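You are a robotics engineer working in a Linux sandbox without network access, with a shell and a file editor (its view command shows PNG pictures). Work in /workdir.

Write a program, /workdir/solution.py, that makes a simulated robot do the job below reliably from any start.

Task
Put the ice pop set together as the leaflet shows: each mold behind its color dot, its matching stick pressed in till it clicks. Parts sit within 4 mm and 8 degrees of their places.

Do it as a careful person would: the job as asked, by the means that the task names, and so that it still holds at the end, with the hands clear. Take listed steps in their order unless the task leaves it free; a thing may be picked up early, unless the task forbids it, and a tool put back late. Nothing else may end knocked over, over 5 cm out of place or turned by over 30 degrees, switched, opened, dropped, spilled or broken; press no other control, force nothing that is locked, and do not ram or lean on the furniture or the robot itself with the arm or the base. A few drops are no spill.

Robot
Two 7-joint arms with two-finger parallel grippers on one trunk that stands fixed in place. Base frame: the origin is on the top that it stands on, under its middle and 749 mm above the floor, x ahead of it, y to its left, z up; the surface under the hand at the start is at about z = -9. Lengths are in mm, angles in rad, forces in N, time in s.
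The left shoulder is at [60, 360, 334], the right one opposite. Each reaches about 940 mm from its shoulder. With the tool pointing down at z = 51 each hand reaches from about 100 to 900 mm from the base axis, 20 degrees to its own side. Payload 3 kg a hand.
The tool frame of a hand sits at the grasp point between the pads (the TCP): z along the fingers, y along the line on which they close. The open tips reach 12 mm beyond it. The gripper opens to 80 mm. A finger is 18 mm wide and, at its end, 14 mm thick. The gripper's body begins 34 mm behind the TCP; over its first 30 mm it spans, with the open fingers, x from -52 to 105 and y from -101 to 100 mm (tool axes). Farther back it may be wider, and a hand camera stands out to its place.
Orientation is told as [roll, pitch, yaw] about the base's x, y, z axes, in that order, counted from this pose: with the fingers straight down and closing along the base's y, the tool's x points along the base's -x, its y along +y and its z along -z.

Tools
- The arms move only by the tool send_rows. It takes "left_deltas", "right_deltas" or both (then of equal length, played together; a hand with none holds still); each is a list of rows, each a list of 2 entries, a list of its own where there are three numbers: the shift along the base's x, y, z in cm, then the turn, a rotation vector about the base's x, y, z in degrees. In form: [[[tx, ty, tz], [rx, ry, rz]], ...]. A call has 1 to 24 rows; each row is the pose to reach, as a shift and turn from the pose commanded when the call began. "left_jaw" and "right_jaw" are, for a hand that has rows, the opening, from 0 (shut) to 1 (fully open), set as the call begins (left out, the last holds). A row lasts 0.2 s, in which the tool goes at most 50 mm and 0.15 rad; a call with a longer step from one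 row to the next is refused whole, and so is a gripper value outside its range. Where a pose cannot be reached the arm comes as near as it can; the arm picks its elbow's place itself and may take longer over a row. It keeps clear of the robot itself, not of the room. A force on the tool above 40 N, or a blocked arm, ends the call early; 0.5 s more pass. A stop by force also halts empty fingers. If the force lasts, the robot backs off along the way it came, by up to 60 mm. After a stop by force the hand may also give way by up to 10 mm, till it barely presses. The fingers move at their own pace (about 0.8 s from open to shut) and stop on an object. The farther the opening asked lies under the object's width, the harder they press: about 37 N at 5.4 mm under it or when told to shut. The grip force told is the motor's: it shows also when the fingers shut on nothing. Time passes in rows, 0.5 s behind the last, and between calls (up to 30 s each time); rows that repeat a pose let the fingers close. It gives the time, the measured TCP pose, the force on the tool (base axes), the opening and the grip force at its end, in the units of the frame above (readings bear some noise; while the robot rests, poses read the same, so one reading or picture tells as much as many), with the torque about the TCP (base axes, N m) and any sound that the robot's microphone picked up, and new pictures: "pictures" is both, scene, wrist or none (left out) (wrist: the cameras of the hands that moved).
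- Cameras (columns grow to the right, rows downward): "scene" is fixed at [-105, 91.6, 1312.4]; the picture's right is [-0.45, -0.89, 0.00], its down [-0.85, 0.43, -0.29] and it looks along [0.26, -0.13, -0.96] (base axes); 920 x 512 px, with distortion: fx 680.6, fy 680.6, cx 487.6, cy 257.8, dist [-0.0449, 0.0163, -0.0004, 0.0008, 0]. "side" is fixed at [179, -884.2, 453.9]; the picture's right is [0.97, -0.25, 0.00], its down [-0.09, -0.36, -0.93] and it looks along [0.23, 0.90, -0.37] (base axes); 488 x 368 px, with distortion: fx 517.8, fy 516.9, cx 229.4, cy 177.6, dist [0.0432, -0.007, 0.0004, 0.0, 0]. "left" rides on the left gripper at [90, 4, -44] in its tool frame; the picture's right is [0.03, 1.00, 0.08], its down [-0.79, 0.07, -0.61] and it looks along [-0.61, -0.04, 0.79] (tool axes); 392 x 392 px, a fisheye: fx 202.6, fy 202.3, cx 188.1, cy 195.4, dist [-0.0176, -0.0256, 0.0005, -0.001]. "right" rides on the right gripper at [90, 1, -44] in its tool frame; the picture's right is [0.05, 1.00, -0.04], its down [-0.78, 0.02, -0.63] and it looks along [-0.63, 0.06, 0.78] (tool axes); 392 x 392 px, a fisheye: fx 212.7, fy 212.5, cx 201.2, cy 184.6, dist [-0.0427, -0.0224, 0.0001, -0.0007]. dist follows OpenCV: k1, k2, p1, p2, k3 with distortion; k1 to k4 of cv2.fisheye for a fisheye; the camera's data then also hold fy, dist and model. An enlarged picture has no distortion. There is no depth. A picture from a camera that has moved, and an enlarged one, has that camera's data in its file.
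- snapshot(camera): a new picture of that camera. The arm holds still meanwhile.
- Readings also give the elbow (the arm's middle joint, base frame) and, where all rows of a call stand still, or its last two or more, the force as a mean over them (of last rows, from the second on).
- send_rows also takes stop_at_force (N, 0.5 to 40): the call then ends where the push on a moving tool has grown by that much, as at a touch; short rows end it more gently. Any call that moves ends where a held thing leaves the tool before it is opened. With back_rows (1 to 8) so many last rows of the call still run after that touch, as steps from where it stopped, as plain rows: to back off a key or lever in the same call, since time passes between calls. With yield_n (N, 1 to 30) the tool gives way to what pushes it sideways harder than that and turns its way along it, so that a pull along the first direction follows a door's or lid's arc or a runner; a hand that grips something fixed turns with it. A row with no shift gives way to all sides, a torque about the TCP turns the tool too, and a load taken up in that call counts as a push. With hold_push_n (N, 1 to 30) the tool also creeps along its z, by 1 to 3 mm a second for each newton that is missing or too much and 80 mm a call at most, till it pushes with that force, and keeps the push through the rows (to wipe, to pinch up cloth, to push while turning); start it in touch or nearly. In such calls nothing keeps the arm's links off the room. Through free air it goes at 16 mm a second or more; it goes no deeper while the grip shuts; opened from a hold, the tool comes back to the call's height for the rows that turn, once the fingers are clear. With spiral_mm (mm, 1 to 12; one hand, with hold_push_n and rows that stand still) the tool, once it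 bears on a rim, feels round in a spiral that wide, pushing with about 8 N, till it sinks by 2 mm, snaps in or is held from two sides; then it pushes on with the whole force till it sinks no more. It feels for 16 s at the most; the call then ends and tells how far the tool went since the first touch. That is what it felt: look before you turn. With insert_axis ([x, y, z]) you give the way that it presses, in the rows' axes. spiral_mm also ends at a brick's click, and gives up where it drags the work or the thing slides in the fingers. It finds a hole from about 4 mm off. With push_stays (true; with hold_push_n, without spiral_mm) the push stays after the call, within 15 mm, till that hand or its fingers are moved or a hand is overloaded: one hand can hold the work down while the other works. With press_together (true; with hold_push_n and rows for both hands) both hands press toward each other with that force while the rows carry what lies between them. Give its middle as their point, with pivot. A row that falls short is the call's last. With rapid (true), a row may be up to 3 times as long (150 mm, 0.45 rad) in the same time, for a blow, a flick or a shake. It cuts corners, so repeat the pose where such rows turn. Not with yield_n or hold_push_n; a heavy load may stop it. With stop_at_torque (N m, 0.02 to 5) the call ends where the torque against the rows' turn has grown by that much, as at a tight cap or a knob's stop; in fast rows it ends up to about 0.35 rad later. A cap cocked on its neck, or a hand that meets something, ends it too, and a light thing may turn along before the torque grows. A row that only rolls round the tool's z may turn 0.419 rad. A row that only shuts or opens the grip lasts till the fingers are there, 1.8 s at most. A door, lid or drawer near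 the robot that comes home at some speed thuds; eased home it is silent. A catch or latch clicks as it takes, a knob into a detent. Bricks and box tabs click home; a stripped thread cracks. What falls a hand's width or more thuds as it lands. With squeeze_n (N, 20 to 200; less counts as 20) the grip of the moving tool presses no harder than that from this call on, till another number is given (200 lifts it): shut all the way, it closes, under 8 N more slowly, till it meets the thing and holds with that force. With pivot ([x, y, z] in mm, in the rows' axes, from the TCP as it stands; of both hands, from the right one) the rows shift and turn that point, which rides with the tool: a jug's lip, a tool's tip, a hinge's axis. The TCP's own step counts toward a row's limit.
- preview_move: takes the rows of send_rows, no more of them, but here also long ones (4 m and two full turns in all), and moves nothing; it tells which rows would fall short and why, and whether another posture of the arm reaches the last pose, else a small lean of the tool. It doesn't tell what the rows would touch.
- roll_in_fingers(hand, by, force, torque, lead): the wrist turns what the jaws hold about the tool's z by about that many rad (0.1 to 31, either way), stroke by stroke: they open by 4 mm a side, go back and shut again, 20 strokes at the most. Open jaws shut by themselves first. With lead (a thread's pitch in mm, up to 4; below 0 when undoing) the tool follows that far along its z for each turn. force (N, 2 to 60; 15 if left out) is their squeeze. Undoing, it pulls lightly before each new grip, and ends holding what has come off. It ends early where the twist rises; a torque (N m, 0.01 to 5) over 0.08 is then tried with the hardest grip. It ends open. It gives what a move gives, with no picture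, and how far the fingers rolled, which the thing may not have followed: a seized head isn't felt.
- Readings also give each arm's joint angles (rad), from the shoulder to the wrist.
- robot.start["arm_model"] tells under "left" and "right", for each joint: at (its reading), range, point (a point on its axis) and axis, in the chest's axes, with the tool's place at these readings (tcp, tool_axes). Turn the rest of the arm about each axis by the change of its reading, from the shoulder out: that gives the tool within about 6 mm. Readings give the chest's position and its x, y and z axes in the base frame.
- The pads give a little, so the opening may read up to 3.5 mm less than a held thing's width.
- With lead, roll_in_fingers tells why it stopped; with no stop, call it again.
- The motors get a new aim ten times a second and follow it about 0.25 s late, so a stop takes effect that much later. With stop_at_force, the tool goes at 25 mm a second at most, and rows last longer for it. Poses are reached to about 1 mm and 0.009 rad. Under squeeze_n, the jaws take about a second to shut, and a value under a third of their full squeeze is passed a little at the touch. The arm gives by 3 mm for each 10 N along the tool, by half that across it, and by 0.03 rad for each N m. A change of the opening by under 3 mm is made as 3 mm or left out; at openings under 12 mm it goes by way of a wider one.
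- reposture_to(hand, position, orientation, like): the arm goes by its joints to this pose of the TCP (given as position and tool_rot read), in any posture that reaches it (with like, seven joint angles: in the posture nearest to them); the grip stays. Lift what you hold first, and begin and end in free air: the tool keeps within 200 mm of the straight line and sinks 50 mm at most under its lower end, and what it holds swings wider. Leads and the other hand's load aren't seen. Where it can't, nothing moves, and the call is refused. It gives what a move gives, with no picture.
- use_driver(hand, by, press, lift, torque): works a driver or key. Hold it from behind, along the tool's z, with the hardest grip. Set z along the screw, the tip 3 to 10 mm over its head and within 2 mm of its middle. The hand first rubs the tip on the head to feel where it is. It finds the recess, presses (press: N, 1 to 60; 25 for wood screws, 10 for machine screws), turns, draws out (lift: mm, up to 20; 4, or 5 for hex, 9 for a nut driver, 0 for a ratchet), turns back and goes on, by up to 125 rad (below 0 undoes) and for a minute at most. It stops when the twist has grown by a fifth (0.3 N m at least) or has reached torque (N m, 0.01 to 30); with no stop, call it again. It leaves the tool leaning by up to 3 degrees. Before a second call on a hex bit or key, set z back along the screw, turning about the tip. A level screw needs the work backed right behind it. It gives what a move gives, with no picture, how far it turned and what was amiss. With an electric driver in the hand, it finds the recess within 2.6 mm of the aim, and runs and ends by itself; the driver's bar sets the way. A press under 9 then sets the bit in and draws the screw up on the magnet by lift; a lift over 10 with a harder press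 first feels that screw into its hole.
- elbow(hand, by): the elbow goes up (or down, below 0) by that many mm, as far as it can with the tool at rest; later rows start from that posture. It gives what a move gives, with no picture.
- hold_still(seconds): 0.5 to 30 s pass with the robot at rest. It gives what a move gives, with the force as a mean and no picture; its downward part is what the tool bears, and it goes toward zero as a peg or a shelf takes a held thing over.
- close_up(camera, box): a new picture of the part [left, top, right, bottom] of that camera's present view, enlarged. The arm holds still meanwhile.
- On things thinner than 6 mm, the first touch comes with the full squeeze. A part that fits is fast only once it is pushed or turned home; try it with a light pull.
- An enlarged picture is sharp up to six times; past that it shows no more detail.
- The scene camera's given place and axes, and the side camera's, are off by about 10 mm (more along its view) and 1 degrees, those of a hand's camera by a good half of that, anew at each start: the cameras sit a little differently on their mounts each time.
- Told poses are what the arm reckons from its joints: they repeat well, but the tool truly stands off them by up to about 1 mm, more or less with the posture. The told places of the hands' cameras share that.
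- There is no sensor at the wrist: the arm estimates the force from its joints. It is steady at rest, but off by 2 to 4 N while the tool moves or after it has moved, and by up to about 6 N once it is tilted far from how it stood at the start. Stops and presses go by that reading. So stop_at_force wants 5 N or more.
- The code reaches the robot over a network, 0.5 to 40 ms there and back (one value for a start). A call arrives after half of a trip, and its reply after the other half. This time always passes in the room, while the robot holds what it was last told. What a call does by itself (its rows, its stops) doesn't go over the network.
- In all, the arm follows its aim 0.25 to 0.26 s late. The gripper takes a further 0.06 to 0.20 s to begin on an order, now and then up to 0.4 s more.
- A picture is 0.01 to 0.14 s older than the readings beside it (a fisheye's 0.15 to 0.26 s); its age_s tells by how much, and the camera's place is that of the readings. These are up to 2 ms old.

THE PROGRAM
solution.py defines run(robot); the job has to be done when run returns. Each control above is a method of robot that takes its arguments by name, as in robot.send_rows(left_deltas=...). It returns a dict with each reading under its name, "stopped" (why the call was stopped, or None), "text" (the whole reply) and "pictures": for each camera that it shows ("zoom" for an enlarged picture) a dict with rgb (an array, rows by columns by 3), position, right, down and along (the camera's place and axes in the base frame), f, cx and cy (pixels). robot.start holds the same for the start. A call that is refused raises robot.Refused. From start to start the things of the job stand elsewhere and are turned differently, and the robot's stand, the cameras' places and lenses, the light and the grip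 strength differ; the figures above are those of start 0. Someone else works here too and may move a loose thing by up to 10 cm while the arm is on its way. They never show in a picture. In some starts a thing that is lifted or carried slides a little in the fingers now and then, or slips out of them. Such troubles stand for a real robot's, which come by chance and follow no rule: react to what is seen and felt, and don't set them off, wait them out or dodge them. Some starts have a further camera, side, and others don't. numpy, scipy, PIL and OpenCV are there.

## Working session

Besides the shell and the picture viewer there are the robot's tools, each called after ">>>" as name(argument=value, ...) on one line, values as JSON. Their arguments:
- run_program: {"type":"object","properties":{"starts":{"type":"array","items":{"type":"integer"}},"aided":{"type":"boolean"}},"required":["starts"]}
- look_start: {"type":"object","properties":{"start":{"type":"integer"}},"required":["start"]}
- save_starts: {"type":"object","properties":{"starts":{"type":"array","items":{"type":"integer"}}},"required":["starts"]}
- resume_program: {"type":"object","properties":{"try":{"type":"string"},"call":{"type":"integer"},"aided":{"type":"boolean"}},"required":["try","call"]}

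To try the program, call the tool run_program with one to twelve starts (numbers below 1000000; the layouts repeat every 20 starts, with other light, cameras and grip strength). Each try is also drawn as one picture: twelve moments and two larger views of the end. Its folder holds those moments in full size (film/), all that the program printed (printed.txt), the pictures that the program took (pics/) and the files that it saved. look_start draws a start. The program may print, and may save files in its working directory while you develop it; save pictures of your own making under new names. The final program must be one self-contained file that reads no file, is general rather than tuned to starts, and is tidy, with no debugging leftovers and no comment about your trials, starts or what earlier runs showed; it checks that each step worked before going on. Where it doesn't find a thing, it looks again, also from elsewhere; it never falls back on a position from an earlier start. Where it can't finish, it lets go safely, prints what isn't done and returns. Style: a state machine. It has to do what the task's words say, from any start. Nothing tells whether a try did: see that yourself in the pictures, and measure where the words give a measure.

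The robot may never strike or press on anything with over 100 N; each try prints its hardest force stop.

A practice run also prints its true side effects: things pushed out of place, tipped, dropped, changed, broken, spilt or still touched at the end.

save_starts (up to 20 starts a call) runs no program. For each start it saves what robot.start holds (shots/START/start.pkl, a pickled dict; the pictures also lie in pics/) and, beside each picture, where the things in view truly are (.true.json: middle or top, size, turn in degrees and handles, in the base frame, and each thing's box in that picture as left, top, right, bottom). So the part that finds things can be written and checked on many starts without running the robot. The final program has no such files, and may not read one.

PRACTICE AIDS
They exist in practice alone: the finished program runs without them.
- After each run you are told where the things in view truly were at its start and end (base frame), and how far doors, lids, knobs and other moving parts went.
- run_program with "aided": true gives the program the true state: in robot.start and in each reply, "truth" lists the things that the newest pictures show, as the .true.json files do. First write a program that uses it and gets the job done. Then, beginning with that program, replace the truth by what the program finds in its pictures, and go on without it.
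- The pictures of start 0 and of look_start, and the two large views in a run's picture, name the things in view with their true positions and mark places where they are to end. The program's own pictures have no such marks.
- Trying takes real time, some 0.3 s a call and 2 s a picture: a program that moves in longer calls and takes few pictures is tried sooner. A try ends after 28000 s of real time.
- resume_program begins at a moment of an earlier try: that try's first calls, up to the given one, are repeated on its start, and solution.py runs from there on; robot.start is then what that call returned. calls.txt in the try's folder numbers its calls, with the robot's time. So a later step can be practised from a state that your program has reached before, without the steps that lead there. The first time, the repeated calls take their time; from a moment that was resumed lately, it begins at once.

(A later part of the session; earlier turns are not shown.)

```bash
cd /workdir; wc -l dev/src/*.py; cat dev/src/k_job.py
```

```text
   158 dev/src/a_geometry.py
    57 dev/src/b_shapes.py
   117 dev/src/c_arm.py
    61 dev/src/d_view.py
   112 dev/src/e_stand.py
   204 dev/src/f_parts.py
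   178 dev/src/g_table.py
   114 dev/src/h_rig.py
   373 dev/src/i_plan.py
   128 dev/src/j_eyes.py
   591 dev/src/k_job.py
  2093 total
# ---------------------------------------------------------------- the state machine

TOUCH, FIRM_PUSH = 8.0, 31.0
SQUEEZE = {"mold": 25, "stick": 200}
MOST_SETBACKS = 10
EASY = 8.0  # a pick that costs less is taken without weighing others
# how far off its measured line a part is let in, after so many bumps against an edge
SIDESTEPS = 2 * np.array([0 * X, 0 * X, Y, -Y, X, -X])
# (yaw, roll, pitch, distance, squint) of a hand's views of a spot
VIEWPOINTS = ((50, 0, 0, 250, 40), (0, 0, 30, 250, 35), (0, 35, 0, 250, 30), (-75, 0, 0, 250, 40),
              (-90, 35, 0, 250, 18), (0, 0, 0, 300, 20), (100, 0, 0, 300, 20), (-40, 20, 15, 300, 30))


class State(Enum):
    CALIBRATE = auto()
    SURVEY = auto()
    CHOOSE = auto()
    SEARCH = auto()
    MAKE_ROOM = auto()
    APPROACH = auto()
    PICK = auto()
    ROUTE = auto()
    HAND_OVER = auto()
    LAY_DOWN = auto()
    CARRY = auto()
    SET_IN = auto()
    PRESS = auto()
    REALIGN = auto()
    CHECK = auto()
    INSPECT = auto()
    RECOVER = auto()
    FINISH = auto()
    DONE = auto()


class Job:
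    """Each state is the method of its name, which returns the next state or raises a Setback."""

    def __init__(self, robot):
        self.rig = Rig(robot)
        self.mover = Mover(self.rig, lambda but: np.array([box(1500, 1500, (-100, 130))]))
        self.table = self.eyes = self.part = None
        self.attempt = self.meeting = None
        self.watchers = []
        self.setbacks = 0
        self.shaken = False  # whether something has fallen since the stand was last looked over
        self.hemmed = None  # the part for which others are being laid aside
        # A refused call, and a view or plan that is too poor to reckon with, count as setbacks too.
        self.troubles = Setback, robot.Refused, ValueError, IndexError, cv2.error

    def run(self):
        state = State.CALIBRATE
        while state is not State.DONE:
            try:
                state = getattr(self, state.name.lower())()
            except self.troubles as trouble:
                print(f"{self.part or 'the set'}, {state.name.lower()}: {trouble}")
                state = self.after_setback(state)
        self.report()

    def after_setback(self, state):
        if state is State.FINISH:
            return State.DONE
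        if state in (State.APPROACH, State.PICK) and self.attempt:
            self.part.failed.append(self.attempt)
        (self if self.part is None or state in (State.SURVEY, State.RECOVER) else self.part).setbacks += 1
        hopeless = self.setbacks >= MOST_SETBACKS or self.mover.hold and self.part.setbacks >= 2 * MOST_SETBACKS
        return State.FINISH if hopeless else State.RECOVER

    def report(self):
        undone = [str(part) for part in self.table.parts if not part.placed] if self.table else ["the whole set"]
        if undone:
            print(f"Not done: {', '.join(undone)}.")
        else:
            print("All molds are in the stand and all sticks have clicked.")

    # ------------------------------------------------------------ steps that several states use

    def waiting(self):
        return [part for part in self.table.parts if not part.placed and part.setbacks < MOST_SETBACKS]

    def due(self):
        """The parts that are left of the leaflet's present step."""
        ready = [part for part in self.waiting() if part.kind == "mold" or self.table.twin(part).placed]
        return [part for part in ready if all(part.step <= other.step for other in ready)]

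    def views_of(self, hand, spot, margin):
        """Yields views of a spot from those viewpoints that the hand can get to."""
        self.rig.open(hand, FULL_GAP)
        for yaw, roll, pitch, distance, squint in VIEWPOINTS:
            axes = turn(X, -SIDE[hand] * roll) @ turn(Y, pitch) @ turn(Z, SIDE[hand] * yaw) @ DOWN
            if self.mover.go(hand, [viewpoint(self.rig, hand, spot, axes, distance, squint)]):
                self.rig.settle(hand)
                yield self.rig.look(hand, [spot], margin)

    def look_round(self, spot, margin, count):
        """So many views of a spot from different sides, or as many as the hands can get."""
        views = []
        for hand in sorted(HANDS, key=lambda hand: abs(norm(spot - self.rig.arms[hand].points[0]) - 600)):
            if len(views) < count:
                self.mover.park(OTHER[hand])
                views += itertools.islice(self.views_of(hand, spot, margin), count - len(views))
        return views

    def park_both(self):
        for hand in sorted(HANDS, key=lambda hand: -SIDE[hand] * self.rig.tool(hand)[1, 3]):
            self.mover.park(hand)

    def find_leaflet(self, level):
        view = self.rig.look("scene", np.r_[grid((300, 750), (-450, 450), [0]), grid([750], (-300, 300), [265])])
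        return put(find_panel(view, LEAFLET_SHEET, shift(480, 0, level), 240, 40)[1], LEAFLET_BOXES)

    def first_sightings(self):
        """Yields what one view after another shows of the stand, the scene camera's first."""
        centre = np.array([320.0, 0, STAND_HEIGHT])
        yield sight_stand(self.rig.look("scene", grid((90, 560), (-250, 250), [30])), centre, 300)
        for spot in centre + grid((-60, 60), (-100, 100), [0]):
            yield sight_stand(self.rig.look("scene", [spot], 200), spot, 220)
        for hand in HANDS:
            for view in self.views_of(hand, centre + 60 * SIDE[hand] * Y, 220):
                yield sight_stand(view, centre, 300)
            self.mover.park(hand)

    def holds(self, hand, grasp):
        return max(grasp.width - 7, 1.0) < self.rig.gap(hand) < grasp.width + 4

    def check_hold(self):
        if not self.holds(self.mover.hold.hand, self.mover.hold.grasp):
            raise Setback("it left the fingers")

    def held_pose(self):
        return self.rig.tool(self.mover.hold.hand) @ self.mover.hold.held

    def measure_hold(self, cameras):
        self.check_hold()
        middle = carry(self.held_pose(), self.part.shape.middle)
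        if not self.eyes.measure_hold(self.mover.hold, [self.rig.look(name, [middle], 62) for name in cameras]):
            raise Setback("it doesn't sit in the fingers as it should")

    def seated_tool(self):
        return nearest_way_round(self.table.seat(self.part), self.held_pose()) @ inv(self.mover.hold.held)

    def seats(self):
        return [self.table.seat(self.part) @ turn(Z, way) for way in (0, 180)]

    def post_watcher(self):
        hand = self.mover.hold.hand
        self.watchers = [hand, OTHER[hand]] if self.mover.watch(self.table.seat(self.part)) else [hand]
        self.rig.settle(self.watchers[-1])

    def watch(self, place, margin):
        """The views of a place that the working hand and the watching one have."""
        views, hold = [self.rig.look(name, [place[:3, 3]], margin) for name in self.watchers], self.mover.hold
        for view in views if hold else []:
            view.blinds = joined([view.blinds, put(self.rig.tool(hold.hand), padded(hold.boxes, 1.5))])
        return views

    def see_mold(self, views):
        """Sees where exactly the held stick's mold is, and tells whether it stands upright in its slot."""
        mold = self.table.twin(self.part)
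        place, support = self.eyes.refit(mold, self.table.seat(mold), views, SLOTTED, 4)
        if support > 0.75:
            self.table.note(mold, place)
            mold.placed = True
        return support > 0.75

    def let_go(self):
        """Opens the hand that holds the part and draws it clear."""
        hold = self.mover.hold
        gaps = hold.grasp.width + np.arange(22, 9, -3)
        fingers = put(self.rig.tool(hold.hand), np.array([finger_boxes(gap) for gap in gaps]))
        room = clearance(fingers, self.table.obstacles())
        self.table.note(self.part, self.held_pose())
        self.mover.hold = None
        self.rig.open(hold.hand, gaps[np.argmax(room >= min(room[-1], 3))])
        self.rig.slide(hold.hand, self.rig.aim(hold.hand) @ shift(z=-20), pace=10)
        self.rig.slide(hold.hand, shift(z=LIFT - 20) @ self.rig.aim(hold.hand), rest=2)

    def put_down_here(self):
        """Lowers the held part straight down till it touches something, and lets go of it."""
        hand = self.mover.hold.hand
        drop = corners(put(self.rig.tool(hand), self.mover.riding(hand)))[:, 2].min() - self.table.level
        self.rig.slide(hand, shift(z=-drop) @ self.rig.tool(hand), pace=4, stop_at_force=6)
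        self.let_go()

    def reach_for(self):
        self.attempt = None
        pick = self.mover.plan_pick(self.part, self.part.pose, self.table.seat(self.part))
        if pick.hand is None:
            raise Setback("no hand can get at it")
        self.attempt = pick
        self.mover.park(OTHER[pick.hand])
        self.rig.open(pick.hand, pick.grasp.opening)
        self.mover.travel(pick.hand, self.part.pose @ pick.grasp.tool @ shift(z=-pick.lift), pick.posture)
        return pick.hand, pick.grasp

    def look_again(self, view, reach):
        """Corrects the part's pose by a new view; raises a Setback if it isn't within reach of where it was."""
        place, support = self.eyes.refit(self.part, self.part.pose, [view], reach=min(reach, 8))
        if support < 0.5 or not within(place, self.part.pose, reach, 1.3 * reach):
            self.table.lose(self.part)
            raise Setback("it isn't where it was")
        self.table.note(self.part, place)

    def neighbour_to_remove(self, part):
        """The loose part near this one whose removal gives a hand the most room at it."""
        table = self.table
        near = [other for other in table.parts if other is not part and other.pose is not None
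                and norm(other.middle - part.middle) < 160 and other.setbacks < MOST_SETBACKS
                and not table.in_stand(other if other.kind == "stick" else table.twin(other))]
        near.sort(key=lambda other: (not self.mover.fitting_grasps(part, part.pose, [other]),
                                     norm(other.middle - part.middle)))
        for other in near:
            if np.isfinite(self.mover.plan_pick(other, other.pose, table.seat(other)).cost):
                return other
        part.setbacks += MOST_SETBACKS // 2
        raise Setback("no hand can get at it")

    def accept(self, part, place):
        """Notes where a part is seen, and whether it is done with that."""
        seat = self.table.seat(part)
        part.placed = (part.kind == "mold" or part.clicked) and within(nearest_way_round(place, seat), seat, 5, 7)
        self.table.note(part, seat if part.placed else place)
        if part.placed and part.kind == "stick":
            self.accept(self.table.twin(part), seat)

    def verify(self, part, views):
        """Raises a Setback unless the part is seen in its seat."""
        place = self.eyes.at_seat(part, views)
        if place is None:
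            self.table.lose(part)
            raise Setback(f"the {part} isn't in its place")
        self.accept(part, place)
        if not part.placed:
            raise Setback(f"the {part} doesn't sit right")

    # ------------------------------------------------------------ the states

    def calibrate(self):
        """Finds the stand, and from its dots how the cameras truly sit."""
        rig, mover = self.rig, self.mover
        rig.forget_calibration()
        for hand in HANDS:
            rig.slide(hand, shift(z=max(350 - rig.tool(hand)[2, 3], 0)) @ rig.tool(hand))
        self.park_both()
        leaflet = padded(self.find_leaflet(0), 25)
        mover.obstacles = lambda but: joined([leaflet, [box(1500, 1500, (-100, 115))]])
        first = next(filter(None, self.first_sightings()), None)
        if first is None:
            raise Setback("the stand is not to be seen")
        stand, scale = lay_over(DOTS, first.places)
        shots = [("scene", None, first)] if first.view.name == "scene" else []
        for hand in HANDS:
            mover.park(OTHER[hand])
            views = self.views_of(hand, stand[:3, 3], 110)
            sightings = (sight_stand(view, stand[:3, 3], 150, first.hues) for view in views)
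            own = [(hand, rig.twists(hand), seen) for seen in itertools.islice(filter(None, sightings), 4)]
            if len(own) < 3:
                raise Setback(f"the {hand} hand's camera saw too little of the stand")
            shots += own
        stand, scale, rig.mounts, rig.offsets, miss = calibrate(shots, stand, scale)
        if miss > 0.25:
            raise Setback("the views of the stand disagree")
        hues = {}
        for name in rig.whites:
            own = [seen for camera, _, seen in shots if camera == name] or [first]
            rig.whites[name] = np.median([seen.white for seen in own], axis=0)
            shifts = [(seen.hues - first.hues + 180) % 360 - 180 for seen in own if len(seen.slots) == len(SLOTS)]
            hues[name] = first.hues + np.median(shifts or [0.0], axis=0)
        self.table = Table(stand, scale, name_colors(first.hues))
        self.eyes = Eyes(rig, self.table, hues)
        mover.obstacles = self.table.obstacles
        self.table.leaflet = leaflet
        return State.SURVEY

    def survey(self):
        """Looks over the whole table with the arms out of the way.  What has moved is to be looked at closely."""
        table, eyes = self.table, self.eyes
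        self.park_both()
        table.leaflet = self.find_leaflet(table.level)
        if not eyes.find_stand(self.rig.look("scene", [table.stand[:3, 3]], 230)):
            hand = OTHER[self.mover.hold.hand] if self.mover.hold else HANDS[0]
            if not any(map(eyes.find_stand, self.views_of(hand, table.stand[:3, 3], 220))):
                raise Setback("the stand is not to be seen")
            self.mover.park(hand)
        centres = [np.array([340.0, y, 0]) for y in (260, -260)]
        views = [self.rig.look("scene", centre + grid((-270, 270), (-310, 310), [30])) for centre in centres]

        def unmoved(part):
            place, support = eyes.refit(part, part.pose, views)
            return support > 0.4 and within(place, part.pose, 8, 15)

        def spot(part):
            finds = (eyes.spot(part, view, centre, 400) for view, centre in zip(views, centres))
            return max(finds, key=lambda found: found[1])

        held = self.mover.hold and self.mover.hold.part
        missed = [part for part in table.parts
                  if part is not held and (part.pose is None or not (table.in_stand(part) or unmoved(part)))]
        # The surest go first, so that a patch of color is not taken for both a mold and its stick.
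        for part in sorted(missed, key=lambda part: -spot(part)[1]):
            place, _ = spot(part)
            if place is not None:
                (table.note if part.pose is None and not part.hints else table.lose)(part, place)
        eyes.find_tray(views[0])
        return State.ROUTE if held else State.CHOOSE

    def choose(self):
        """Takes up the easiest of the parts that are due or, if all are hemmed in, makes room."""
        table = self.table
        self.part = next((part for part in self.waiting() if part.pose is None), None)
        if self.part:
            return State.SEARCH
        if self.shaken or not self.due():
            return State.INSPECT
        strays = [stray for part in self.due() for stray in table.in_the_way(part) if stray in self.waiting()]
        wanted = strays + [part for part in self.due() if not (strays and table.in_the_way(part))]
        if self.hemmed in self.waiting():
            strays = wanted = [self.hemmed]

        @functools.cache
        def cost(part):
            return self.mover.plan_pick(part, part.pose, table.seat(part)).cost + part.setbacks

        easy = (part for part in wanted if cost(part) < (np.inf if part in strays else EASY))
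        self.part = next(easy, None) or min(strays or wanted, key=cost)
        return State.APPROACH if np.isfinite(cost(self.part)) else State.MAKE_ROOM

    def make_room(self):
        """Draws a part that no hand can grasp into the open with the fingertips, or else takes a neighbour away."""
        rig, mover, table, part = self.rig, self.mover, self.table, self.part
        drag = mover.plan_drag(part, table.seat(part), table.level)
        if drag is None:
            part.setbacks += 1
            self.hemmed, self.part = part, self.neighbour_to_remove(part)
            return State.APPROACH
        hand, start, end, posture = drag
        mover.park(OTHER[hand])
        rig.shut(hand, SQUEEZE["mold"])
        mover.travel(hand, shift(z=LIFT) @ start, posture)
        rig.slide(hand, shift(z=25) @ start, pace=20)
        rig.slide(hand, shift(z=-6) @ start, pace=2, stop_at_force=6)
        rig.slide(hand, shift(z=-1.5) @ rig.tool(hand))
        rig.slide(hand, end @ inv(start) @ rig.aim(hand), pace=8, stop_at_force=15)
        rig.slide(hand, shift(z=LIFT) @ rig.aim(hand), pace=20)
        table.lose(part, end @ inv(start) @ part.pose)
        part.setbacks += 1
        return State.CHOOSE

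    def search(self):
        """Looks for a lost part with the hands' cameras, from several sides at each spot, the likeliest first."""
        table = self.table
        kin = [other.middle for other in self.waiting() if other.kind == self.part.kind and other.pose is not None]
        spots = self.part.hints[:3] or [np.median(kin or [table.stand[:3, 3]], axis=0)]
        spots += sorted(grid((200, 400, 600), (-400, -200, 0, 200, 400), [0]), key=lambda spot: norm(spot - spots[0]))
        for spot in spots:
            for _ in range(2):
                spot = np.r_[spot[:2], table.level + 50]
                place, support = self.eyes.locate(self.part, self.look_round(spot, 170, 5), spot)
                if support < 0.4:
                    break
                middle = carry(place, self.part.shape.middle)
                if support > (0.6 if norm((middle - spot)[:2]) < 70 else 0.8):
                    self.accept(self.part, place)
                    return State.CHOOSE
                spot = middle
        self.part.setbacks += MOST_SETBACKS // 2
        raise Setback("it is nowhere to be seen")

    def approach(self):
        """Brings a hand over the part and takes a close look at it and its neighbours."""
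        part, table = self.part, self.table
        hand, _ = self.reach_for()
        self.attempt = None
        self.rig.settle(hand)
        view = self.rig.look(hand, [part.middle], 110)
        loose = [other for other in table.parts if other.pose is not None and not other.placed]
        for other in loose:
            if other is not part and norm(other.middle - part.middle) < 130:
                place, support = self.eyes.refit(other, other.pose, [view])
                if support > 0.65:
                    table.note(other, place)
        self.look_again(view, 12)
        return State.PICK

    def pick(self):
        """Looks once more from just above the part, grasps it and lifts it."""
        part, rig = self.part, self.rig
        hand, grasp = self.reach_for()
        if not rig.slide(hand, part.pose @ grasp.tool @ shift(z=-50), rest=2):
            raise Setback("the hand didn't get down to it")
        self.look_again(rig.look(hand, [part.middle], 65), 5)
        place, tool = part.pose, part.pose @ grasp.tool
        self.table.lose(part)
        rig.slide(hand, tool @ shift(z=-38))
        rig.slide(hand, tool, pace=8, stop_at_force=TOUCH)
        if not within(tool, rig.tool(hand), 3.5, 4):
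            raise Setback("the fingers didn't get round it")
        rig.shut(hand, SQUEEZE[part.kind])
        if not self.holds(hand, grasp):
            rig.open(hand, grasp.opening)
            raise Setback("the fingers didn't get hold of it")
        self.mover.hold, part.failed = Hold(hand, part, grasp, inv(grasp.tool)), []
        if part is self.hemmed:
            self.hemmed = None
        if self.table.in_its_mold(part, place):
            return State.REALIGN
        rig.slide(hand, shift(z=25) @ tool, pace=10)
        rig.slide(hand, shift(z=self.attempt.lift) @ tool, pace=20)
        return State.ROUTE

    def route(self):
        """Decides how the held part gets on: to its seat, into the other hand, or down on the table."""
        mover, hold, part = self.mover, self.mover.hold, self.part
        self.check_hold()
        wanted = part in self.due() and self.hemmed not in self.waiting()
        if wanted and hold.grasp.top and mover.plan_set_down(self.seats(), HOVER):
            return State.CARRY
        tops, sides = (takeovers(part, inv(hold.held), self.rig.gap(hold.hand), top) for top in (True, False))
        taker, seat = OTHER[hold.hand], self.table.seat(part)
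        self.meeting = wanted and mover.plan_handover(
            [grasp for grasp in tops if mover.setting_in(taker, part, grasp, seat) < DETOUR])
        if not self.meeting and not mover.plan_set_down(mover.free_places(self.table.level), LIFT):
            part.setbacks += 1
            if part.setbacks < 2 * MOST_SETBACKS:
                self.meeting = mover.plan_handover(sides) or mover.plan_handover(tops)
        return State.HAND_OVER if self.meeting else State.LAY_DOWN

    def hand_over(self):
        """Passes the part to the other hand in mid-air."""
        rig, mover, hold = self.rig, self.mover, self.mover.hold
        place, grasp, giver_posture, taker_posture = self.meeting
        giver, taker = hold.hand, OTHER[hold.hand]
        mover.park(taker)
        mover.travel(giver, place @ inv(hold.held), giver_posture)
        self.check_hold()
        rig.open(taker, grasp.opening)
        mover.travel(taker, place @ grasp.tool @ shift(z=-70), taker_posture)
        rig.settle(taker)
        self.measure_hold(HANDS)
        tool = self.held_pose() @ grasp.tool
        if not within(tool, place @ grasp.tool, 25, 20):
            raise Setback("it has shifted in the fingers")
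        rig.slide(taker, tool @ shift(z=-40))
        if not rig.slide(taker, tool, pace=8, stop_at_force=TOUCH):
            raise Setback("the other hand didn't get to it")
        rig.shut(taker, SQUEEZE[self.part.kind])
        if not self.holds(taker, grasp):
            rig.open(taker, grasp.opening)
            raise Setback("the other hand didn't get hold of it")
        mover.hold = Hold(taker, self.part, grasp, inv(grasp.tool))
        rig.open(giver, hold.grasp.width + 16)
        rig.slide(giver, rig.aim(giver) @ shift(z=-80), pace=20, rest=2)
        self.measure_hold(HANDS)
        return State.ROUTE

    def lay_down(self):
        """Lays the part on an open spot, if possible one where it is easy to grasp anew."""
        mover, hold, part = self.mover, self.mover.hold, self.part
        options = mover.plan_set_down(mover.free_places(self.table.level), LIFT)
        if not options:
            raise Setback("there is no place to lay it down")
        good = (option for option in options if mover.plan_pick(part, option[0], self.table.seat(part)).cost < DETOUR)
        place, posture = next(good, options[0])
        tool = place @ inv(hold.held)
        mover.park(OTHER[hold.hand])
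        mover.travel(hold.hand, shift(z=LIFT) @ tool, posture)
        self.rig.slide(hold.hand, shift(z=45) @ tool, pace=20)
        self.rig.slide(hold.hand, shift(z=-2) @ tool, pace=4, stop_at_force=6)
        self.check_hold()
        self.let_go()
        part.setbacks += 1
        return State.CHOOSE

    def carry(self):
        """Takes the part over its seat and sees where the stand is now."""
        hold, stand = self.mover.hold, self.table.stand
        seat, posture = self.mover.plan_set_down(self.seats(), HOVER)[0]
        self.mover.park(OTHER[hold.hand])
        self.mover.travel(hold.hand, shift(z=HOVER) @ seat @ inv(hold.held), posture)
        self.check_hold()
        self.post_watcher()
        if not self.eyes.refit_stand(self.watch(stand, 125)):
            raise Setback("the stand isn't where it was")
        return State.SET_IN if within(stand, self.table.stand, 5, 4) else State.ROUTE

    def set_in(self):
        """Lowers a mold into its slot, or a stick's blade into its mold."""
        rig, hand, part = self.rig, self.mover.hold.hand, self.part
        self.measure_hold(self.watchers)
        if part.kind == "stick":
            views = self.watch(self.table.seat(part), 60)
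            if not self.see_mold(views):
                self.verify(self.table.twin(part), views)
        entry, depth = (55, -1) if part.kind == "mold" else (70, 42)
        aside = self.table.stand[:3, :3] @ SIDESTEPS[part.bumps % len(SIDESTEPS)]
        rig.slide(hand, shift(z=HOVER - 20) @ self.seated_tool(), pace=10)
        goal = shift(z=depth) @ self.seated_tool()
        if rig.slide(hand, shift(*aside + entry * Z) @ self.seated_tool(), pace=10, stop_at_force=TOUCH):
            rig.slide(hand, goal, pace=5, stop_at_force=TOUCH)
        self.check_hold()
        if not within(goal, rig.tool(hand), 6, 5):
            self.measure_hold(self.watchers)
            if not within(shift(z=depth) @ self.seated_tool(), rig.tool(hand), 4, 5):
                part.bumps += 1
                raise Setback("it met something on its way in")
        if part.kind == "stick":
            return State.PRESS
        self.let_go()
        return State.CHECK

    def press(self):
        """Presses the stick, a little farther each time, till it has clicked and bears on the rim."""
        rig, hand, part = self.rig, self.mover.hold.hand, self.part
        home, clicks = self.seated_tool(), rig.clicks
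        rig.slide(hand, shift(z=4) @ home, pace=4, stop_at_force=TOUCH)
        for height in np.arange((rig.tool(hand) - home)[2, 3] - 2, -30, -2):
            enough = FIRM_PUSH / 2 if rig.clicks > clicks else FIRM_PUSH
            if not rig.slide(hand, shift(z=height) @ home, rest=1) or rig.force(hand)[2] > enough:
                break
        part.clicked |= rig.clicks > clicks
        rig.slide(hand, shift(z=0.5) @ rig.tool(hand), pace=5)
        if part.clicked:
            self.let_go()
            return State.CHECK
        part.setbacks += 1
        if part.setbacks >= MOST_SETBACKS:
            raise Setback("it doesn't click")
        return State.REALIGN

    def realign(self):
        """Eases a stick just off its mold's rim, so little that a mold which comes along stays in its slot."""
        rig, hand = self.rig, self.mover.hold.hand
        self.check_hold()
        rig.slide(hand, shift(z=12) @ rig.tool(hand), pace=5)
        self.post_watcher()
        self.measure_hold(self.watchers)
        self.see_mold(self.watch(self.table.seat(self.part), 60))
        rig.slide(hand, shift(z=14) @ self.seated_tool(), pace=3, stop_at_force=TOUCH)
        return State.PRESS

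    def check(self):
        """Looks whether the part sits as it should."""
        self.verify(self.part, self.watch(self.table.seat(self.part), 65))
        return State.CHOOSE

    def inspect(self):
        """Looks over all that has been put together."""
        self.shaken = False
        views = self.look_round(self.table.stand[:3, 3] + SEAT_HEIGHT * Z, 125, 4)
        if not (views and self.eyes.refit_stand(views)):
            raise Setback("the stand isn't where it was")
        for part in self.table.parts:
            if part.placed and (part.kind == "stick" or not self.table.twin(part).placed):
                self.part = part
                self.verify(part, views)
        self.part = None
        return State.CHOOSE if self.due() else State.FINISH

    def recover(self):
        """Draws both hands clear, and has the table looked at anew."""
        rig, hold = self.rig, self.mover.hold
        for hand in HANDS:
            rig.settle(hand)
        if hold and not self.holds(hold.hand, hold.grasp):
            self.table.lose(hold.part, self.held_pose())
            self.mover.hold, self.shaken = None, True
        elif hold and self.table.in_its_mold(hold.part, self.held_pose()):
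            self.put_down_here()
        hold = self.mover.hold
        for hand in sorted(HANDS, key=self.mover.carries):
            if apart(*map(rig.tool, HANDS))[0] < 90:
                rig.slide(hand, rig.tool(hand) @ shift(z=-70), pace=15)
            rise = (self.table.level if self.table else 0) + (210 if hold else 160) - rig.tool(hand)[2, 3]
            if rise > 0:
                rig.slide(hand, shift(z=rise) @ rig.tool(hand), pace=15)
        return State.SURVEY if self.table else State.CALIBRATE

    def finish(self):
        """Puts down what is still held and takes both hands clear."""
        if self.mover.hold:
            with contextlib.suppress(*self.troubles):
                self.lay_down()
        if self.mover.hold:
            self.put_down_here()
        self.park_both()
        return State.DONE


def run(robot):
    Job(robot).run()
```

```bash
cd /workdir; ls runs/027_start95 runs/027_start95/film; ls runs/027_start95/s | tail -30; ls runs/027_start95/v | tail -5; tail -40 runs/027_start95/log.txt | cut -c1-200; cat dev/vw.py
```

```text
runs/027_start95:
calls.txt
film
film.png
log.txt
pics
printed.txt
s
solution.py
v

runs/027_start95/film:
00_0s.png
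01_35s.png
02_84s.png
03_122s.png
04_163s.png
05_230s.png
06_293s.png
07_420s.png
08_537s.png
09_738s.png
10_869s.png
11_969s.png
40_SURVEY.pkl
445_CHOOSE.pkl
46_CHOOSE.pkl
500_CHOOSE.pkl
519_RECOVER.pkl
521_SURVEY.pkl
526_CHOOSE.pkl
526_SEARCH.pkl
547_CHOOSE.pkl
563_RECOVER.pkl
565_SURVEY.pkl
571_CHOOSE.pkl
571_MAKE_ROOM.pkl
571_RECOVER.pkl
573_SURVEY.pkl
577_CHOOSE.pkl
577_MAKE_ROOM.pkl
577_RECOVER.pkl
579_SURVEY.pkl
583_CHOOSE.pkl
633_CHOOSE.pkl
633_MAKE_ROOM.pkl
633_RECOVER.pkl
635_SURVEY.pkl
642_CHOOSE.pkl
642_MAKE_ROOM.pkl
642_RECOVER.pkl
644_SURVEY.pkl
648_CHOOSE.pkl
93_CHOOSE.pkl
161.pkl
162.pkl
163.pkl
164.pkl
165.pkl
 922.3     send right [ 347.  -104.4   98.3] off [-0.4 -0.6 -0.2] gap 11.5 F [ 0.9  0.1 -1.4]   
 926.2 == CHECK green stick call 631
 926.2   refit green stick [152, 153] [1.0] [1.7 0.4] ERR [ 0.2  0.2 -0.1] tilt 0/0
 926.2 == CHOOSE green stick call 633
 926.2   plan purple stick cost inf None None None
 926.2 == MAKE_ROOM purple stick call 633
 926.2   drag purple stick None
 926.2   plan purple mold cost inf None None None
 926.2 PRINT purple stick, make_room: no hand can get at it
 926.2 == RECOVER purple stick call 633
 929.0 == SURVEY purple stick call 635
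 936.5   stand 155 True [1.0] [278.  -98.7  40.6] 150.6 ('TRUE', [278.0, -99.0], 150.0)
 936.5   stand 155 True [] [278.  -98.7  40.6] 150.6 ('TRUE', [278.0, -99.0], 150.0)
 936.5   refit blue mold [156, 157] [0.95] [0.3 0.2] ERR [-0.  -0.8 -0.6] tilt 15/13
 936.5   refit purple stick [156, 157] [0.63] [0.7 1.5] ERR [ 0.4  1.2 -0.7] tilt 69/69
 936.5   refit blue stick [156, 157] [1.0] [1.  0.3] ERR [ 1.6 -0.3  0.4] tilt 0/0
 936.5 == CHOOSE purple stick call 642
 936.5   plan purple stick cost inf None None None
 936.5 == MAKE_ROOM purple stick call 642
 936.5   drag purple stick None
 936.5   plan purple mold cost inf None None None
 936.5 PRINT purple stick, make_room: no hand can get at it
 936.5 == RECOVER purple stick call 642
 941.2 == SURVEY purple stick call 644
 941.2   stand 159 True [1.0] [278.  -98.7  40.6] 150.6 ('TRUE', [278.0, -99.0], 150.0)
 941.2   stand 159 True [] [278.  -98.7  40.6] 150.6 ('TRUE', [278.0, -99.0], 150.0)
 941.2   refit blue mold [160, 161] [0.95] [0.3 0.1] ERR [ 0.  -0.8 -0.6] tilt 15/13
 941.2   refit purple stick [160, 161] [0.65] [0.8 1.5] ERR [ 0.6  1.2 -0.7] tilt 69/69
 941.2   refit blue stick [160, 161] [1.0] [1.  0.3] ERR [ 1.6 -0.3  0.4] tilt 0/0
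 941.2 == CHOOSE purple stick call 648
 941.2 == INSPECT None call 648
 963.9   stand 162 True [0.99] [277.8 -98.7  40.6] 150.6 ('TRUE', [278.0, -99.0], 150.0)
 963.9   refit purple mold [162, 163, 164, 165] [0.89] [1.2 0.4] ERR [ 0.1  0.  -0.5] tilt 0/0
 963.9   refit yellow stick [162, 163, 164, 165] [0.99] [1.9 0.5] ERR [ 0.1  0.1 -0.1] tilt 0/0
 963.9   refit orange stick [162, 163, 164, 165] [0.98] [1.8 0.1] ERR [-0.1 -0.4 -1. ] tilt 0/0
 963.9   refit red stick [162, 163, 164, 165] [0.98] [2.7 0.4] ERR [ 0.7 -0.  -0.6] tilt 0/0
 963.9   refit green stick [162, 163, 164, 165] [0.98] [2.3 1. ] ERR [ 0.4  0.7 -0.7] tilt 0/0
 963.9 == FINISH None call 665
 969.4 PRINT Not done: blue mold, purple stick, blue stick.
 969.4 cpu 178 pictures 165 calls 667
"""load dumped views: import vw; v,tb,eyes=vw.load('011_start6',12)"""
import sys,pickle,types
sys.path.insert(0,'/workdir/dev')
from core import *
import core
np.set_printoptions(precision=2,suppress=True,linewidth=170)
def load(run,n):
    d=pickle.load(open(f'/workdir/runs/{run}/v/{n:03d}.pkl','rb'))
    rgb=cv2.imdecode(d['png'],1)
    v=View(d['name'],dict(rgb=rgb,f=d['f'],cx=d['cx'],cy=d['cy']),d['camera'],d['white'],d['blinds']); v.d=d; v.raw=rgb; v.n=n
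    t=d['table']; tb=eyes=None
    if t:
        tb=Table(t['stand'],t['scale'],[p[0] for p in t['parts'][:6]]); tb.leaflet=t['leaflet']; tb.tray=t['tray']
        for p,q in zip(tb.parts,t['parts']):
            p.pose,p.home,p.placed=q[1:4]
        eyes=Eyes(None,tb,t['hues'])
        tb.by={str(p):p for p in tb.parts}
    return v,tb,eyes
def draw(v,items,size=640,crop=None):
    im=v.raw[...,::-1].copy(); k=size/max(im.shape[:2]); x0=y0=0
    if crop is not None:
        px=v.pixels(np.array(crop[0])); r=crop[1]*v.focal/v.depth(np.array(crop[0]))
        x0,y0=px-r; k=size/(2*r)
        im=cv2.warpAffine(im,np.array([[k,0,-k*x0],[0,k,-k*y0]]),(size,size),flags=cv2.INTER_CUBIC)
    else: im=cv2.warpAffine(im,np.array([[k,0,0],[0,k,0.]]),(size,size),flags=cv2.INTER_AREA)
    for shape,place,col in items:
        if place is None: continue
        pts,_=outline(v,[carry(place,p) for p in shape.pieces],200)
        for p in (v.pixels(pts)-(x0,y0))*k:
            if abs(p).max()<5000: cv2.circle(im,tuple(np.round(p*8).astype(int)),6,col,-1,cv2.LINE_AA,3)
    cv2.putText(im,f"{v.n} {v.name} {v.d['part']}",(4,16),0,0.55,(255,0,255),2)
    return im
def show(ims,cols=3,out='/workdir/dev/v.jpg'):
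    ims=list(ims); cols=min(cols,len(ims))
    while len(ims)%cols: ims.append(np.zeros_like(ims[0]))
    cv2.imwrite(out,np.vstack([np.hstack(ims[i:i+cols]) for i in range(0,len(ims),cols)]),[1,88])
def known(v,tb):
    if not tb: return []
    it=[(p.shape,p.pose,(0,0,0)) for p in tb.parts]+[(tb.plate,tb.stand,(255,0,0))]
    h=v.d['hold']
    if h: it.append((tb.by[h[1]].shape,v.d['tools'][h[0]]@h[2],(255,255,0)))
    return it
if __name__=='__main__':
    run=sys.argv[1]; ims=[]; a=[x for x in sys.argv[2:] if x.isdigit()]
    for n in a:
        v,tb,e=load(run,int(n)); ims.append(draw(v,[] if 'raw' in sys.argv else known(v,tb),800 if len(a)<3 else 520 if len(a)<7 else 400))
    show(ims,2 if len(a) in(2,4) else 3 if len(a)<7 else 4)
```

```bash
cd /workdir/dev; python vw.py 027_start95 162 163 164 165 raw
```

```text
(no output)
```

View /workdir/dev/v.jpg

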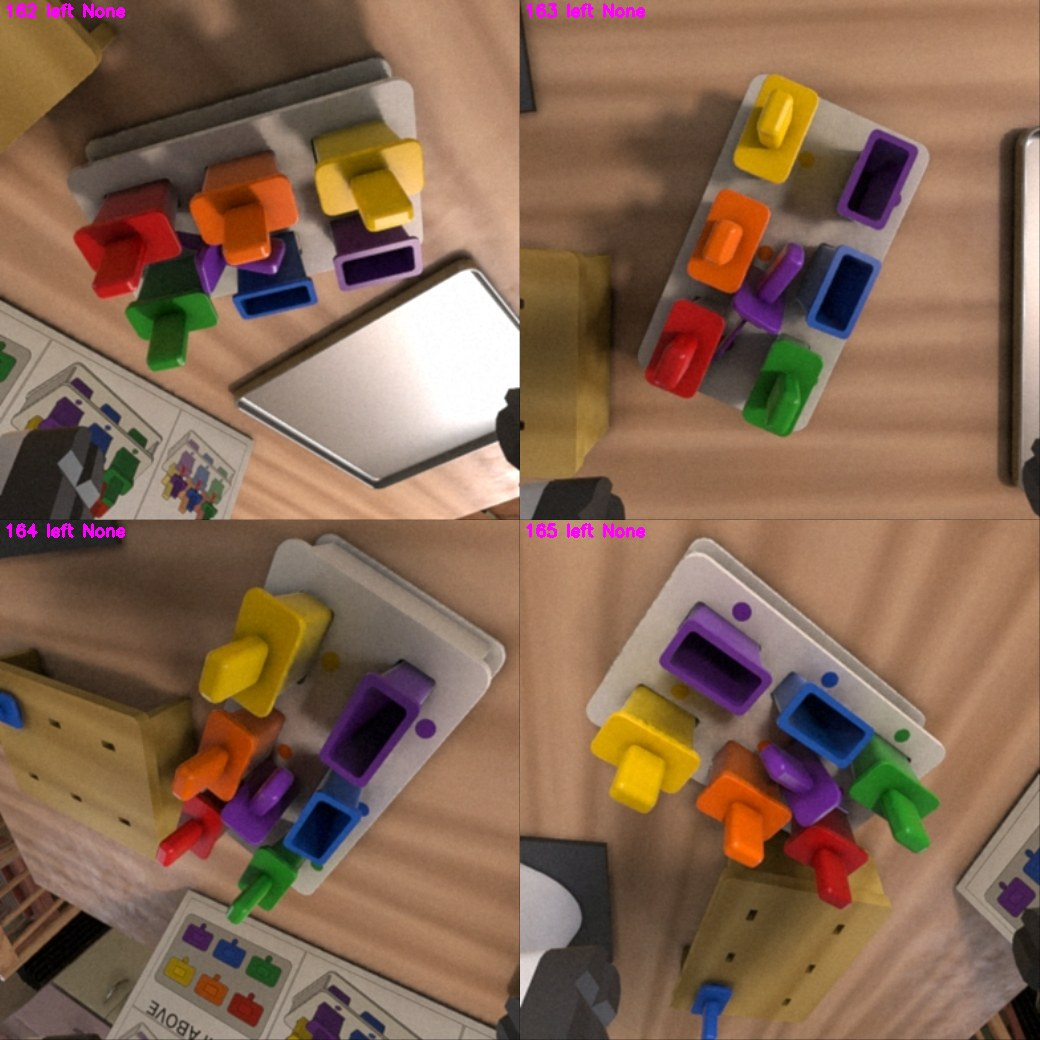

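```bash
cd /workdir/dev; cat src/b_shapes.py src/g_table.py; cat rs.py
```

```text
# ---------------------------------------------------------------- the things, at their nominal size

HUES = {"red": 3, "orange": 25, "yellow": 50, "green": 120, "blue": 221, "purple": 274}
STAND_HEIGHT, DOT_RADIUS, SEAT_HEIGHT = 49.5, 5.8, 42.0
# The stand's frame lies in the middle of its top plate, with y toward the back row.
SLOTS = np.array([(x, y, 0.0) for y in (32, -32) for x in (68, 0, -68)])
DOTS = SLOTS - 21 * Y
STAND_RIM = np.array([(-108, -64.4, 0), (-108, 64.4, 0), (108, 64.4, 0), (108, -64.4, 0)])
STAND_BASE = np.array([box(106, 62, (-44, -49.5)), box(104, 53, (-8, -44))])
PLATE_SPOTS = np.concatenate([grid((-90, -68, -34, 0, 34, 68, 90), (-8, 55), [0]), grid((-34, 34), (-32, 32), [0])])
# The frames of leaflet, tray and board lie on the table.  The leaflet leans back along its x.
LEAFLET_SHEET = np.array([(0, -210, 0), (0, 210, 0), (152, 210, 265), (152, -210, 265)], float)
LEAFLET_BOXES = np.array([put(turn(Y, 30), box((0, 10), 210, (0, 305), 3)), box((110, 195), 210, (0, 190), 3)])
TRAY_RIM = np.array([(-130, -135, 14), (-130, 135, 14), (130, 135, 14), (130, -135, 14)], float)
BOARD_HEIGHT = 66.0


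def loft(*rings):
    """The corner points of a convex piece from rounded rectangles: (z, half x, half y, radius)."""
    angles = np.radians(grid((0, 90, 180, 270), (0.1, 30, 60, 89.9)).sum(1))
    ways = np.column_stack([np.cos(angles), np.sin(angles), 0 * angles])
    return np.concatenate([np.sign(ways) * (x - r, y - r, 0) + r * ways + z * Z for z, x, y, r in rings])


class Shape:
    """A union of convex pieces.  A rest is a turn in which it can lie, and its height over the table there."""

    def __init__(self, pieces, scale, rests=()):
        self.pieces = [piece * scale for piece in pieces]
        self.boxes = np.array([box(*zip(piece.min(0), piece.max(0))) for piece in self.pieces])
        points = np.concatenate(self.pieces)
        self.middle = (points.min(0) + points.max(0)) / 2
        broadest = max(self.boxes, key=lambda one: np.sort(one[3, :3])[1:].prod())
        self.core = broadest[:3, 3]
        self.rests = [shift(z=height - carry(rest, points)[:, 2].min()) @ rest for rest, height in rests]


def plate_shape(scale):
    return Shape([loft((0, 108, 64.4, 10), (-4, 108, 64.4, 10))], scale)


# The frames of mold and stick coincide when the stick is home: z up, origin in the mold's mouth.
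def mold_shape(scale):
    rim = loft((-0.3, 26.3, 14.9, 4.2), (-3.2, 26.3, 14.9, 4.2))
    body = loft((-3, 22.5, 12.0, 4), (-82, 20.1, 9.3, 4.2), (-84.4, 18.3, 7.5, 2.6))
    return Shape([rim, body], scale, [(turn(X, 86), 3), (turn(Y, 85.5), 3), (np.eye(4), 3), (turn(X, 180), 3)])


def stick_shape(scale):
    guard = loft((0.3, 27.7, 16.4, 5.8), (4.0, 27.7, 16.4, 5.8))
    handle = loft((4, 10.9, 6.1, 3), (38.6, 10.9, 6.1, 3), (40.8, 10, 5.2, 2.1), (41.7, 7.9, 3.1, 0.1))
    plug = loft((0.5, 21.4, 10.4, 3), (-3.1, 21.4, 10.4, 3), (-6.3, 19.1, 8.1, 1.5))
    blade = loft((-6, 6.2, 1.35, 1.3), (-57, 6.2, 1.35, 1.3))
    lying = [(turn(axis, degrees), 0) for axis, degrees in ((X, 75), (X, 106), (Y, 69), (Y, 115))]
    return Shape([guard, handle, plug, blade], scale, [(np.eye(4), 15 * scale), *lying])


# ---------------------------------------------------------------- what is known of the table

@dataclass(eq=False)
class Grasp:
    """The tool's pose in a part's frame.  With a top grasp the part can be set in; a plain one is square to it."""
    tool: np.ndarray
    width: float
    opening: float
    cost: float
    top: bool
    plain: bool


def list_grasps(tops, sides, scale):
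    """Grasps from the top and from the sides.  A site is (closing axis, height, width, cost), the best one first."""
    grasps = []
    leans = [180] + [180 + way * lean for lean in (15, 30, 38, 45, 52) for way in (1, -1)]
    kinds = (True, tops, leans, (0,), (14, 8)), (False, sides, range(90, 450, 15), (1, 4, 7, 10, 12), (13, 7))
    for top, sites, angles, backs, spares in kinds:
        for site, degrees, back, spare, way in itertools.product(sites, angles, backs, spares, (1, -1)):
            closing, height, width, cost = site
            along = carry(turn(closing, degrees), Z)
            tool = facing(along, way * np.cross(closing, along), height * scale * Z - back * along)
            plain = site is sites[0] and degrees % 180 == angles[0] % 180 and (back, spare) == (backs[0], spares[0])
            if back < 8 or width > 20:
                cost += (back / 9) ** 4 + 8 / spare
                grasps.append(Grasp(tool, width * scale, width * scale + spare, cost, top, plain))
    return grasps


def mold_grasps(scale):
    """From the sides, the fingers have to get past the rim and shut beside it."""
    sides = [(X, -54, 42.4, 0.0), (X, -44, 43.0, 0.3), (X, -66, 41.7, 0.5), (X, -34, 43.6, 0.6), (X, -26, 44.1, 0.8),
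             (X, -18, 44.5, 1.5), (Y, -54, 21.1, 0.0), (Y, -44, 21.8, 0.3), (Y, -70, 20.0, 0.5)]
    rim = mold_shape(scale).boxes[:1]

    def room(grasp):
        coming = [put(shift(z=-back), finger_boxes(grasp.opening + 3)) for back in range(0, 60, 15)]
        return clearance(put(grasp.tool, np.array([*coming, finger_boxes(grasp.width)])), rim).min()

    return [grasp for grasp in list_grasps([(Y, -5, 29.5, 0.0)], sides, scale) if grasp.top or room(grasp) > 2.5]


def stick_grasps(scale):
    sides = [(X, -24, 12.4, 0.0), (X, -36, 12.4, 0.5), (X, 22, 21.8, 0.3),
             (Y, -24, 2.8, 0.2), (Y, -36, 2.8, 0.7), (Y, 22, 12.2, 0.3)]
    tops = [(closing, height, width, cost + (height - 22) / 4)
            for closing, width, cost in ((Y, 12.2, 0.0), (X, 21.8, 1.5)) for height in (22, 28, 34)]
    guard_edges = [facing(-out, way * np.cross(Z, out), (reach * out + 2 * Z) * scale + 12 * out)
                   for out, reach in ((X, 22.5), (-X, 22.5), (Y, 11.3), (-Y, 11.3)) for way in (1, -1)]
    return list_grasps(tops, sides, scale) + [Grasp(tool, 4.0, 16.0, 3.0, False, False) for tool in guard_edges]


def nearest_way_round(place, like):
    """A part looks the same after half a turn about its length."""
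    return place if like is None or place[:3, 0] @ like[:3, 0] > 0 else place @ turn(Z, 180)


@dataclass(eq=False)
class Part:
    color: str
    kind: str
    slot: int
    shape: Shape
    grasps: list
    pose: np.ndarray = None
    home: np.ndarray = None
    placed: bool = False
    clicked: bool = False
    setbacks: int = 0
    bumps: int = 0
    hints: list = field(default_factory=list)  # where to look for it while it is lost
    failed: list = field(default_factory=list)  # the picks that went wrong

    def __str__(self):
        return f"{self.color} {self.kind}"

    @property
    def step(self):
        """The leaflet's order: molds before sticks, the back row before the front row."""
        return self.kind == "stick", self.slot // 3

    @property
    def middle(self):
        return carry(self.pose, self.shape.middle)


class Table:
    """The poses of the things as last seen.  A part that is held or lost has none."""

    def __init__(self, stand, scale, colors):
        self.stand, self.scale = stand, scale
        self.level = stand[2, 3] - STAND_HEIGHT * scale
        self.plate = plate_shape(scale)
        self.leaflet = self.tray = joined([])
        self.tray_frame = None
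        kinds = [("mold", mold_shape(scale), mold_grasps(scale)), ("stick", stick_shape(scale), stick_grasps(scale))]
        self.parts = [Part(color, kind, slot, shape, grasps)
                      for kind, shape, grasps in kinds for slot, color in enumerate(colors)]

    def twin(self, part):
        return next(other for other in self.parts if other.slot == part.slot and other is not part)

    def seat(self, part):
        """Where the part belongs: a mold in its slot, a stick in its mold."""
        twin = self.twin(part)
        if part.kind == "stick" and twin.placed:
            return twin.pose
        return self.stand @ shift(*(SLOTS[part.slot] + SEAT_HEIGHT * Z) * self.scale)

    def in_its_mold(self, part, place):
        offset = inv(self.seat(part)) @ place
        return part.kind == "stick" and norm(offset[:2, 3]) < 22 and abs(offset[2, 3]) < 40 and offset[2, 2] > 0.85

    def in_stand(self, part):
        return part.placed or part.pose is not None and self.in_its_mold(part, part.pose)

    def note(self, part, place):
        part.pose, part.hints = place, []
        standing = place[2, 2] > 0.98 and abs(place[2, 3] - self.level - part.shape.rests[0][2, 3]) < 8
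        if part.kind == "stick" and standing:
            if part.home is not None and apart(part.home, place)[0] > 12:
                self.move_board(nearest_way_round(place, part.home) @ inv(part.home))
            part.home = place

    def lose(self, part, place=None):
        """Forgets a part's pose.  It will be looked for at the given place first, then where it was."""
        part.hints = [carry(hint, part.shape.middle) for hint in (place, part.pose) if hint is not None] + part.hints
        part.pose, part.placed = None, False

    def move_board(self, move):
        for part in self.parts:
            if part.home is not None:
                part.home = move @ part.home

    def note_stand(self, place):
        """What sits in the stand goes along with it."""
        place = flat_pose(*place[:2, 3], self.stand[2, 3], np.degrees(spin(place)[2]))
        for part in list(filter(self.in_stand, self.parts)):
            self.note(part, place @ inv(self.stand) @ part.pose)
        self.stand = place

    def note_tray(self, frame, scale):
        x, y, z = TRAY_RIM[2] * scale - Z
        walls = [box(way * np.array([x - 8, x]), y, (0, z)) for way in (1, -1)]
        walls += [box(x, way * np.array([y - 8, y]), (0, z)) for way in (1, -1)]
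        self.tray_frame, self.tray = frame, put(frame, np.array([*walls, box(x, y, (0, 2))]))

    def board(self):
        """The sticks' board, as a box round the places where they stood."""
        homes = [part.home[:2, 3] for part in self.parts if part.home is not None]
        if not homes:
            return joined([])
        middle, size, degrees = cv2.minAreaRect(np.float32(homes))
        x, y = np.array(size) / 2 + 42 * self.scale
        return put(flat_pose(*middle, self.level, degrees), box(x, y, (0, BOARD_HEIGHT * self.scale)))[None]

    def part_boxes(self, but=()):
        return joined(put(part.pose, part.shape.boxes)
                      for part in self.parts if part.pose is not None and part not in but)

    def in_the_way(self, part):
        """The stray parts that lie over this part's seat."""
        way = put(self.seat(part), scaled(box(24, 13, (-SEAT_HEIGHT, 100)), self.scale))[None]
        return [other for other in self.parts if other is not part and other.pose is not None and not other.placed
                and clearance(put(other.pose, other.shape.boxes)[None], way)[0] < 1]

    def stand_box(self):
        return put(self.stand, scaled(box(108, 64.4, (-STAND_HEIGHT, 0)), self.scale))[None]

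    def screens(self, but=()):
        """What may hide a part."""
        return joined([self.part_boxes(but), self.stand_box(), self.board(), self.leaflet])

    def obstacles(self, but=()):
        return joined([self.screens(but), self.tray, [box(1500, 1500, (self.level - 100, self.level))]])


from fake import *
import types
def restore(run,name):
    d=pickle.load(open(f'/workdir/runs/{run}/s/{name}.pkl','rb'))
    rb=types.SimpleNamespace(start=d['start'],Refused=FR.Refused); j=Job(rb); j.rig.__class__=FakeRig
    j.rig.reading.update(d['reading']); vars(j.rig).update(d['rig'])
    t=j.table=Table(d['table']['stand'],d['table']['scale'],d['colors']); vars(t).update(d['table'])
    for p,q in zip(t.parts,d['parts']): vars(p).update(q)
    j.eyes=Eyes(j.rig,t,d['hues']); j.mover.obstacles=t.obstacles; j.mover.parked=d['parked']; vars(j).update(d['job'])
    j.part=None if d['part'] is None else t.parts[d['part']]; h=d['hold']
    if h: j.mover.hold=Hold(h[0],t.parts[h[1]],t.parts[h[1]].grasps[h[2]],h[3])
    t.by={str(p):p for p in t.parts}
    return j
```

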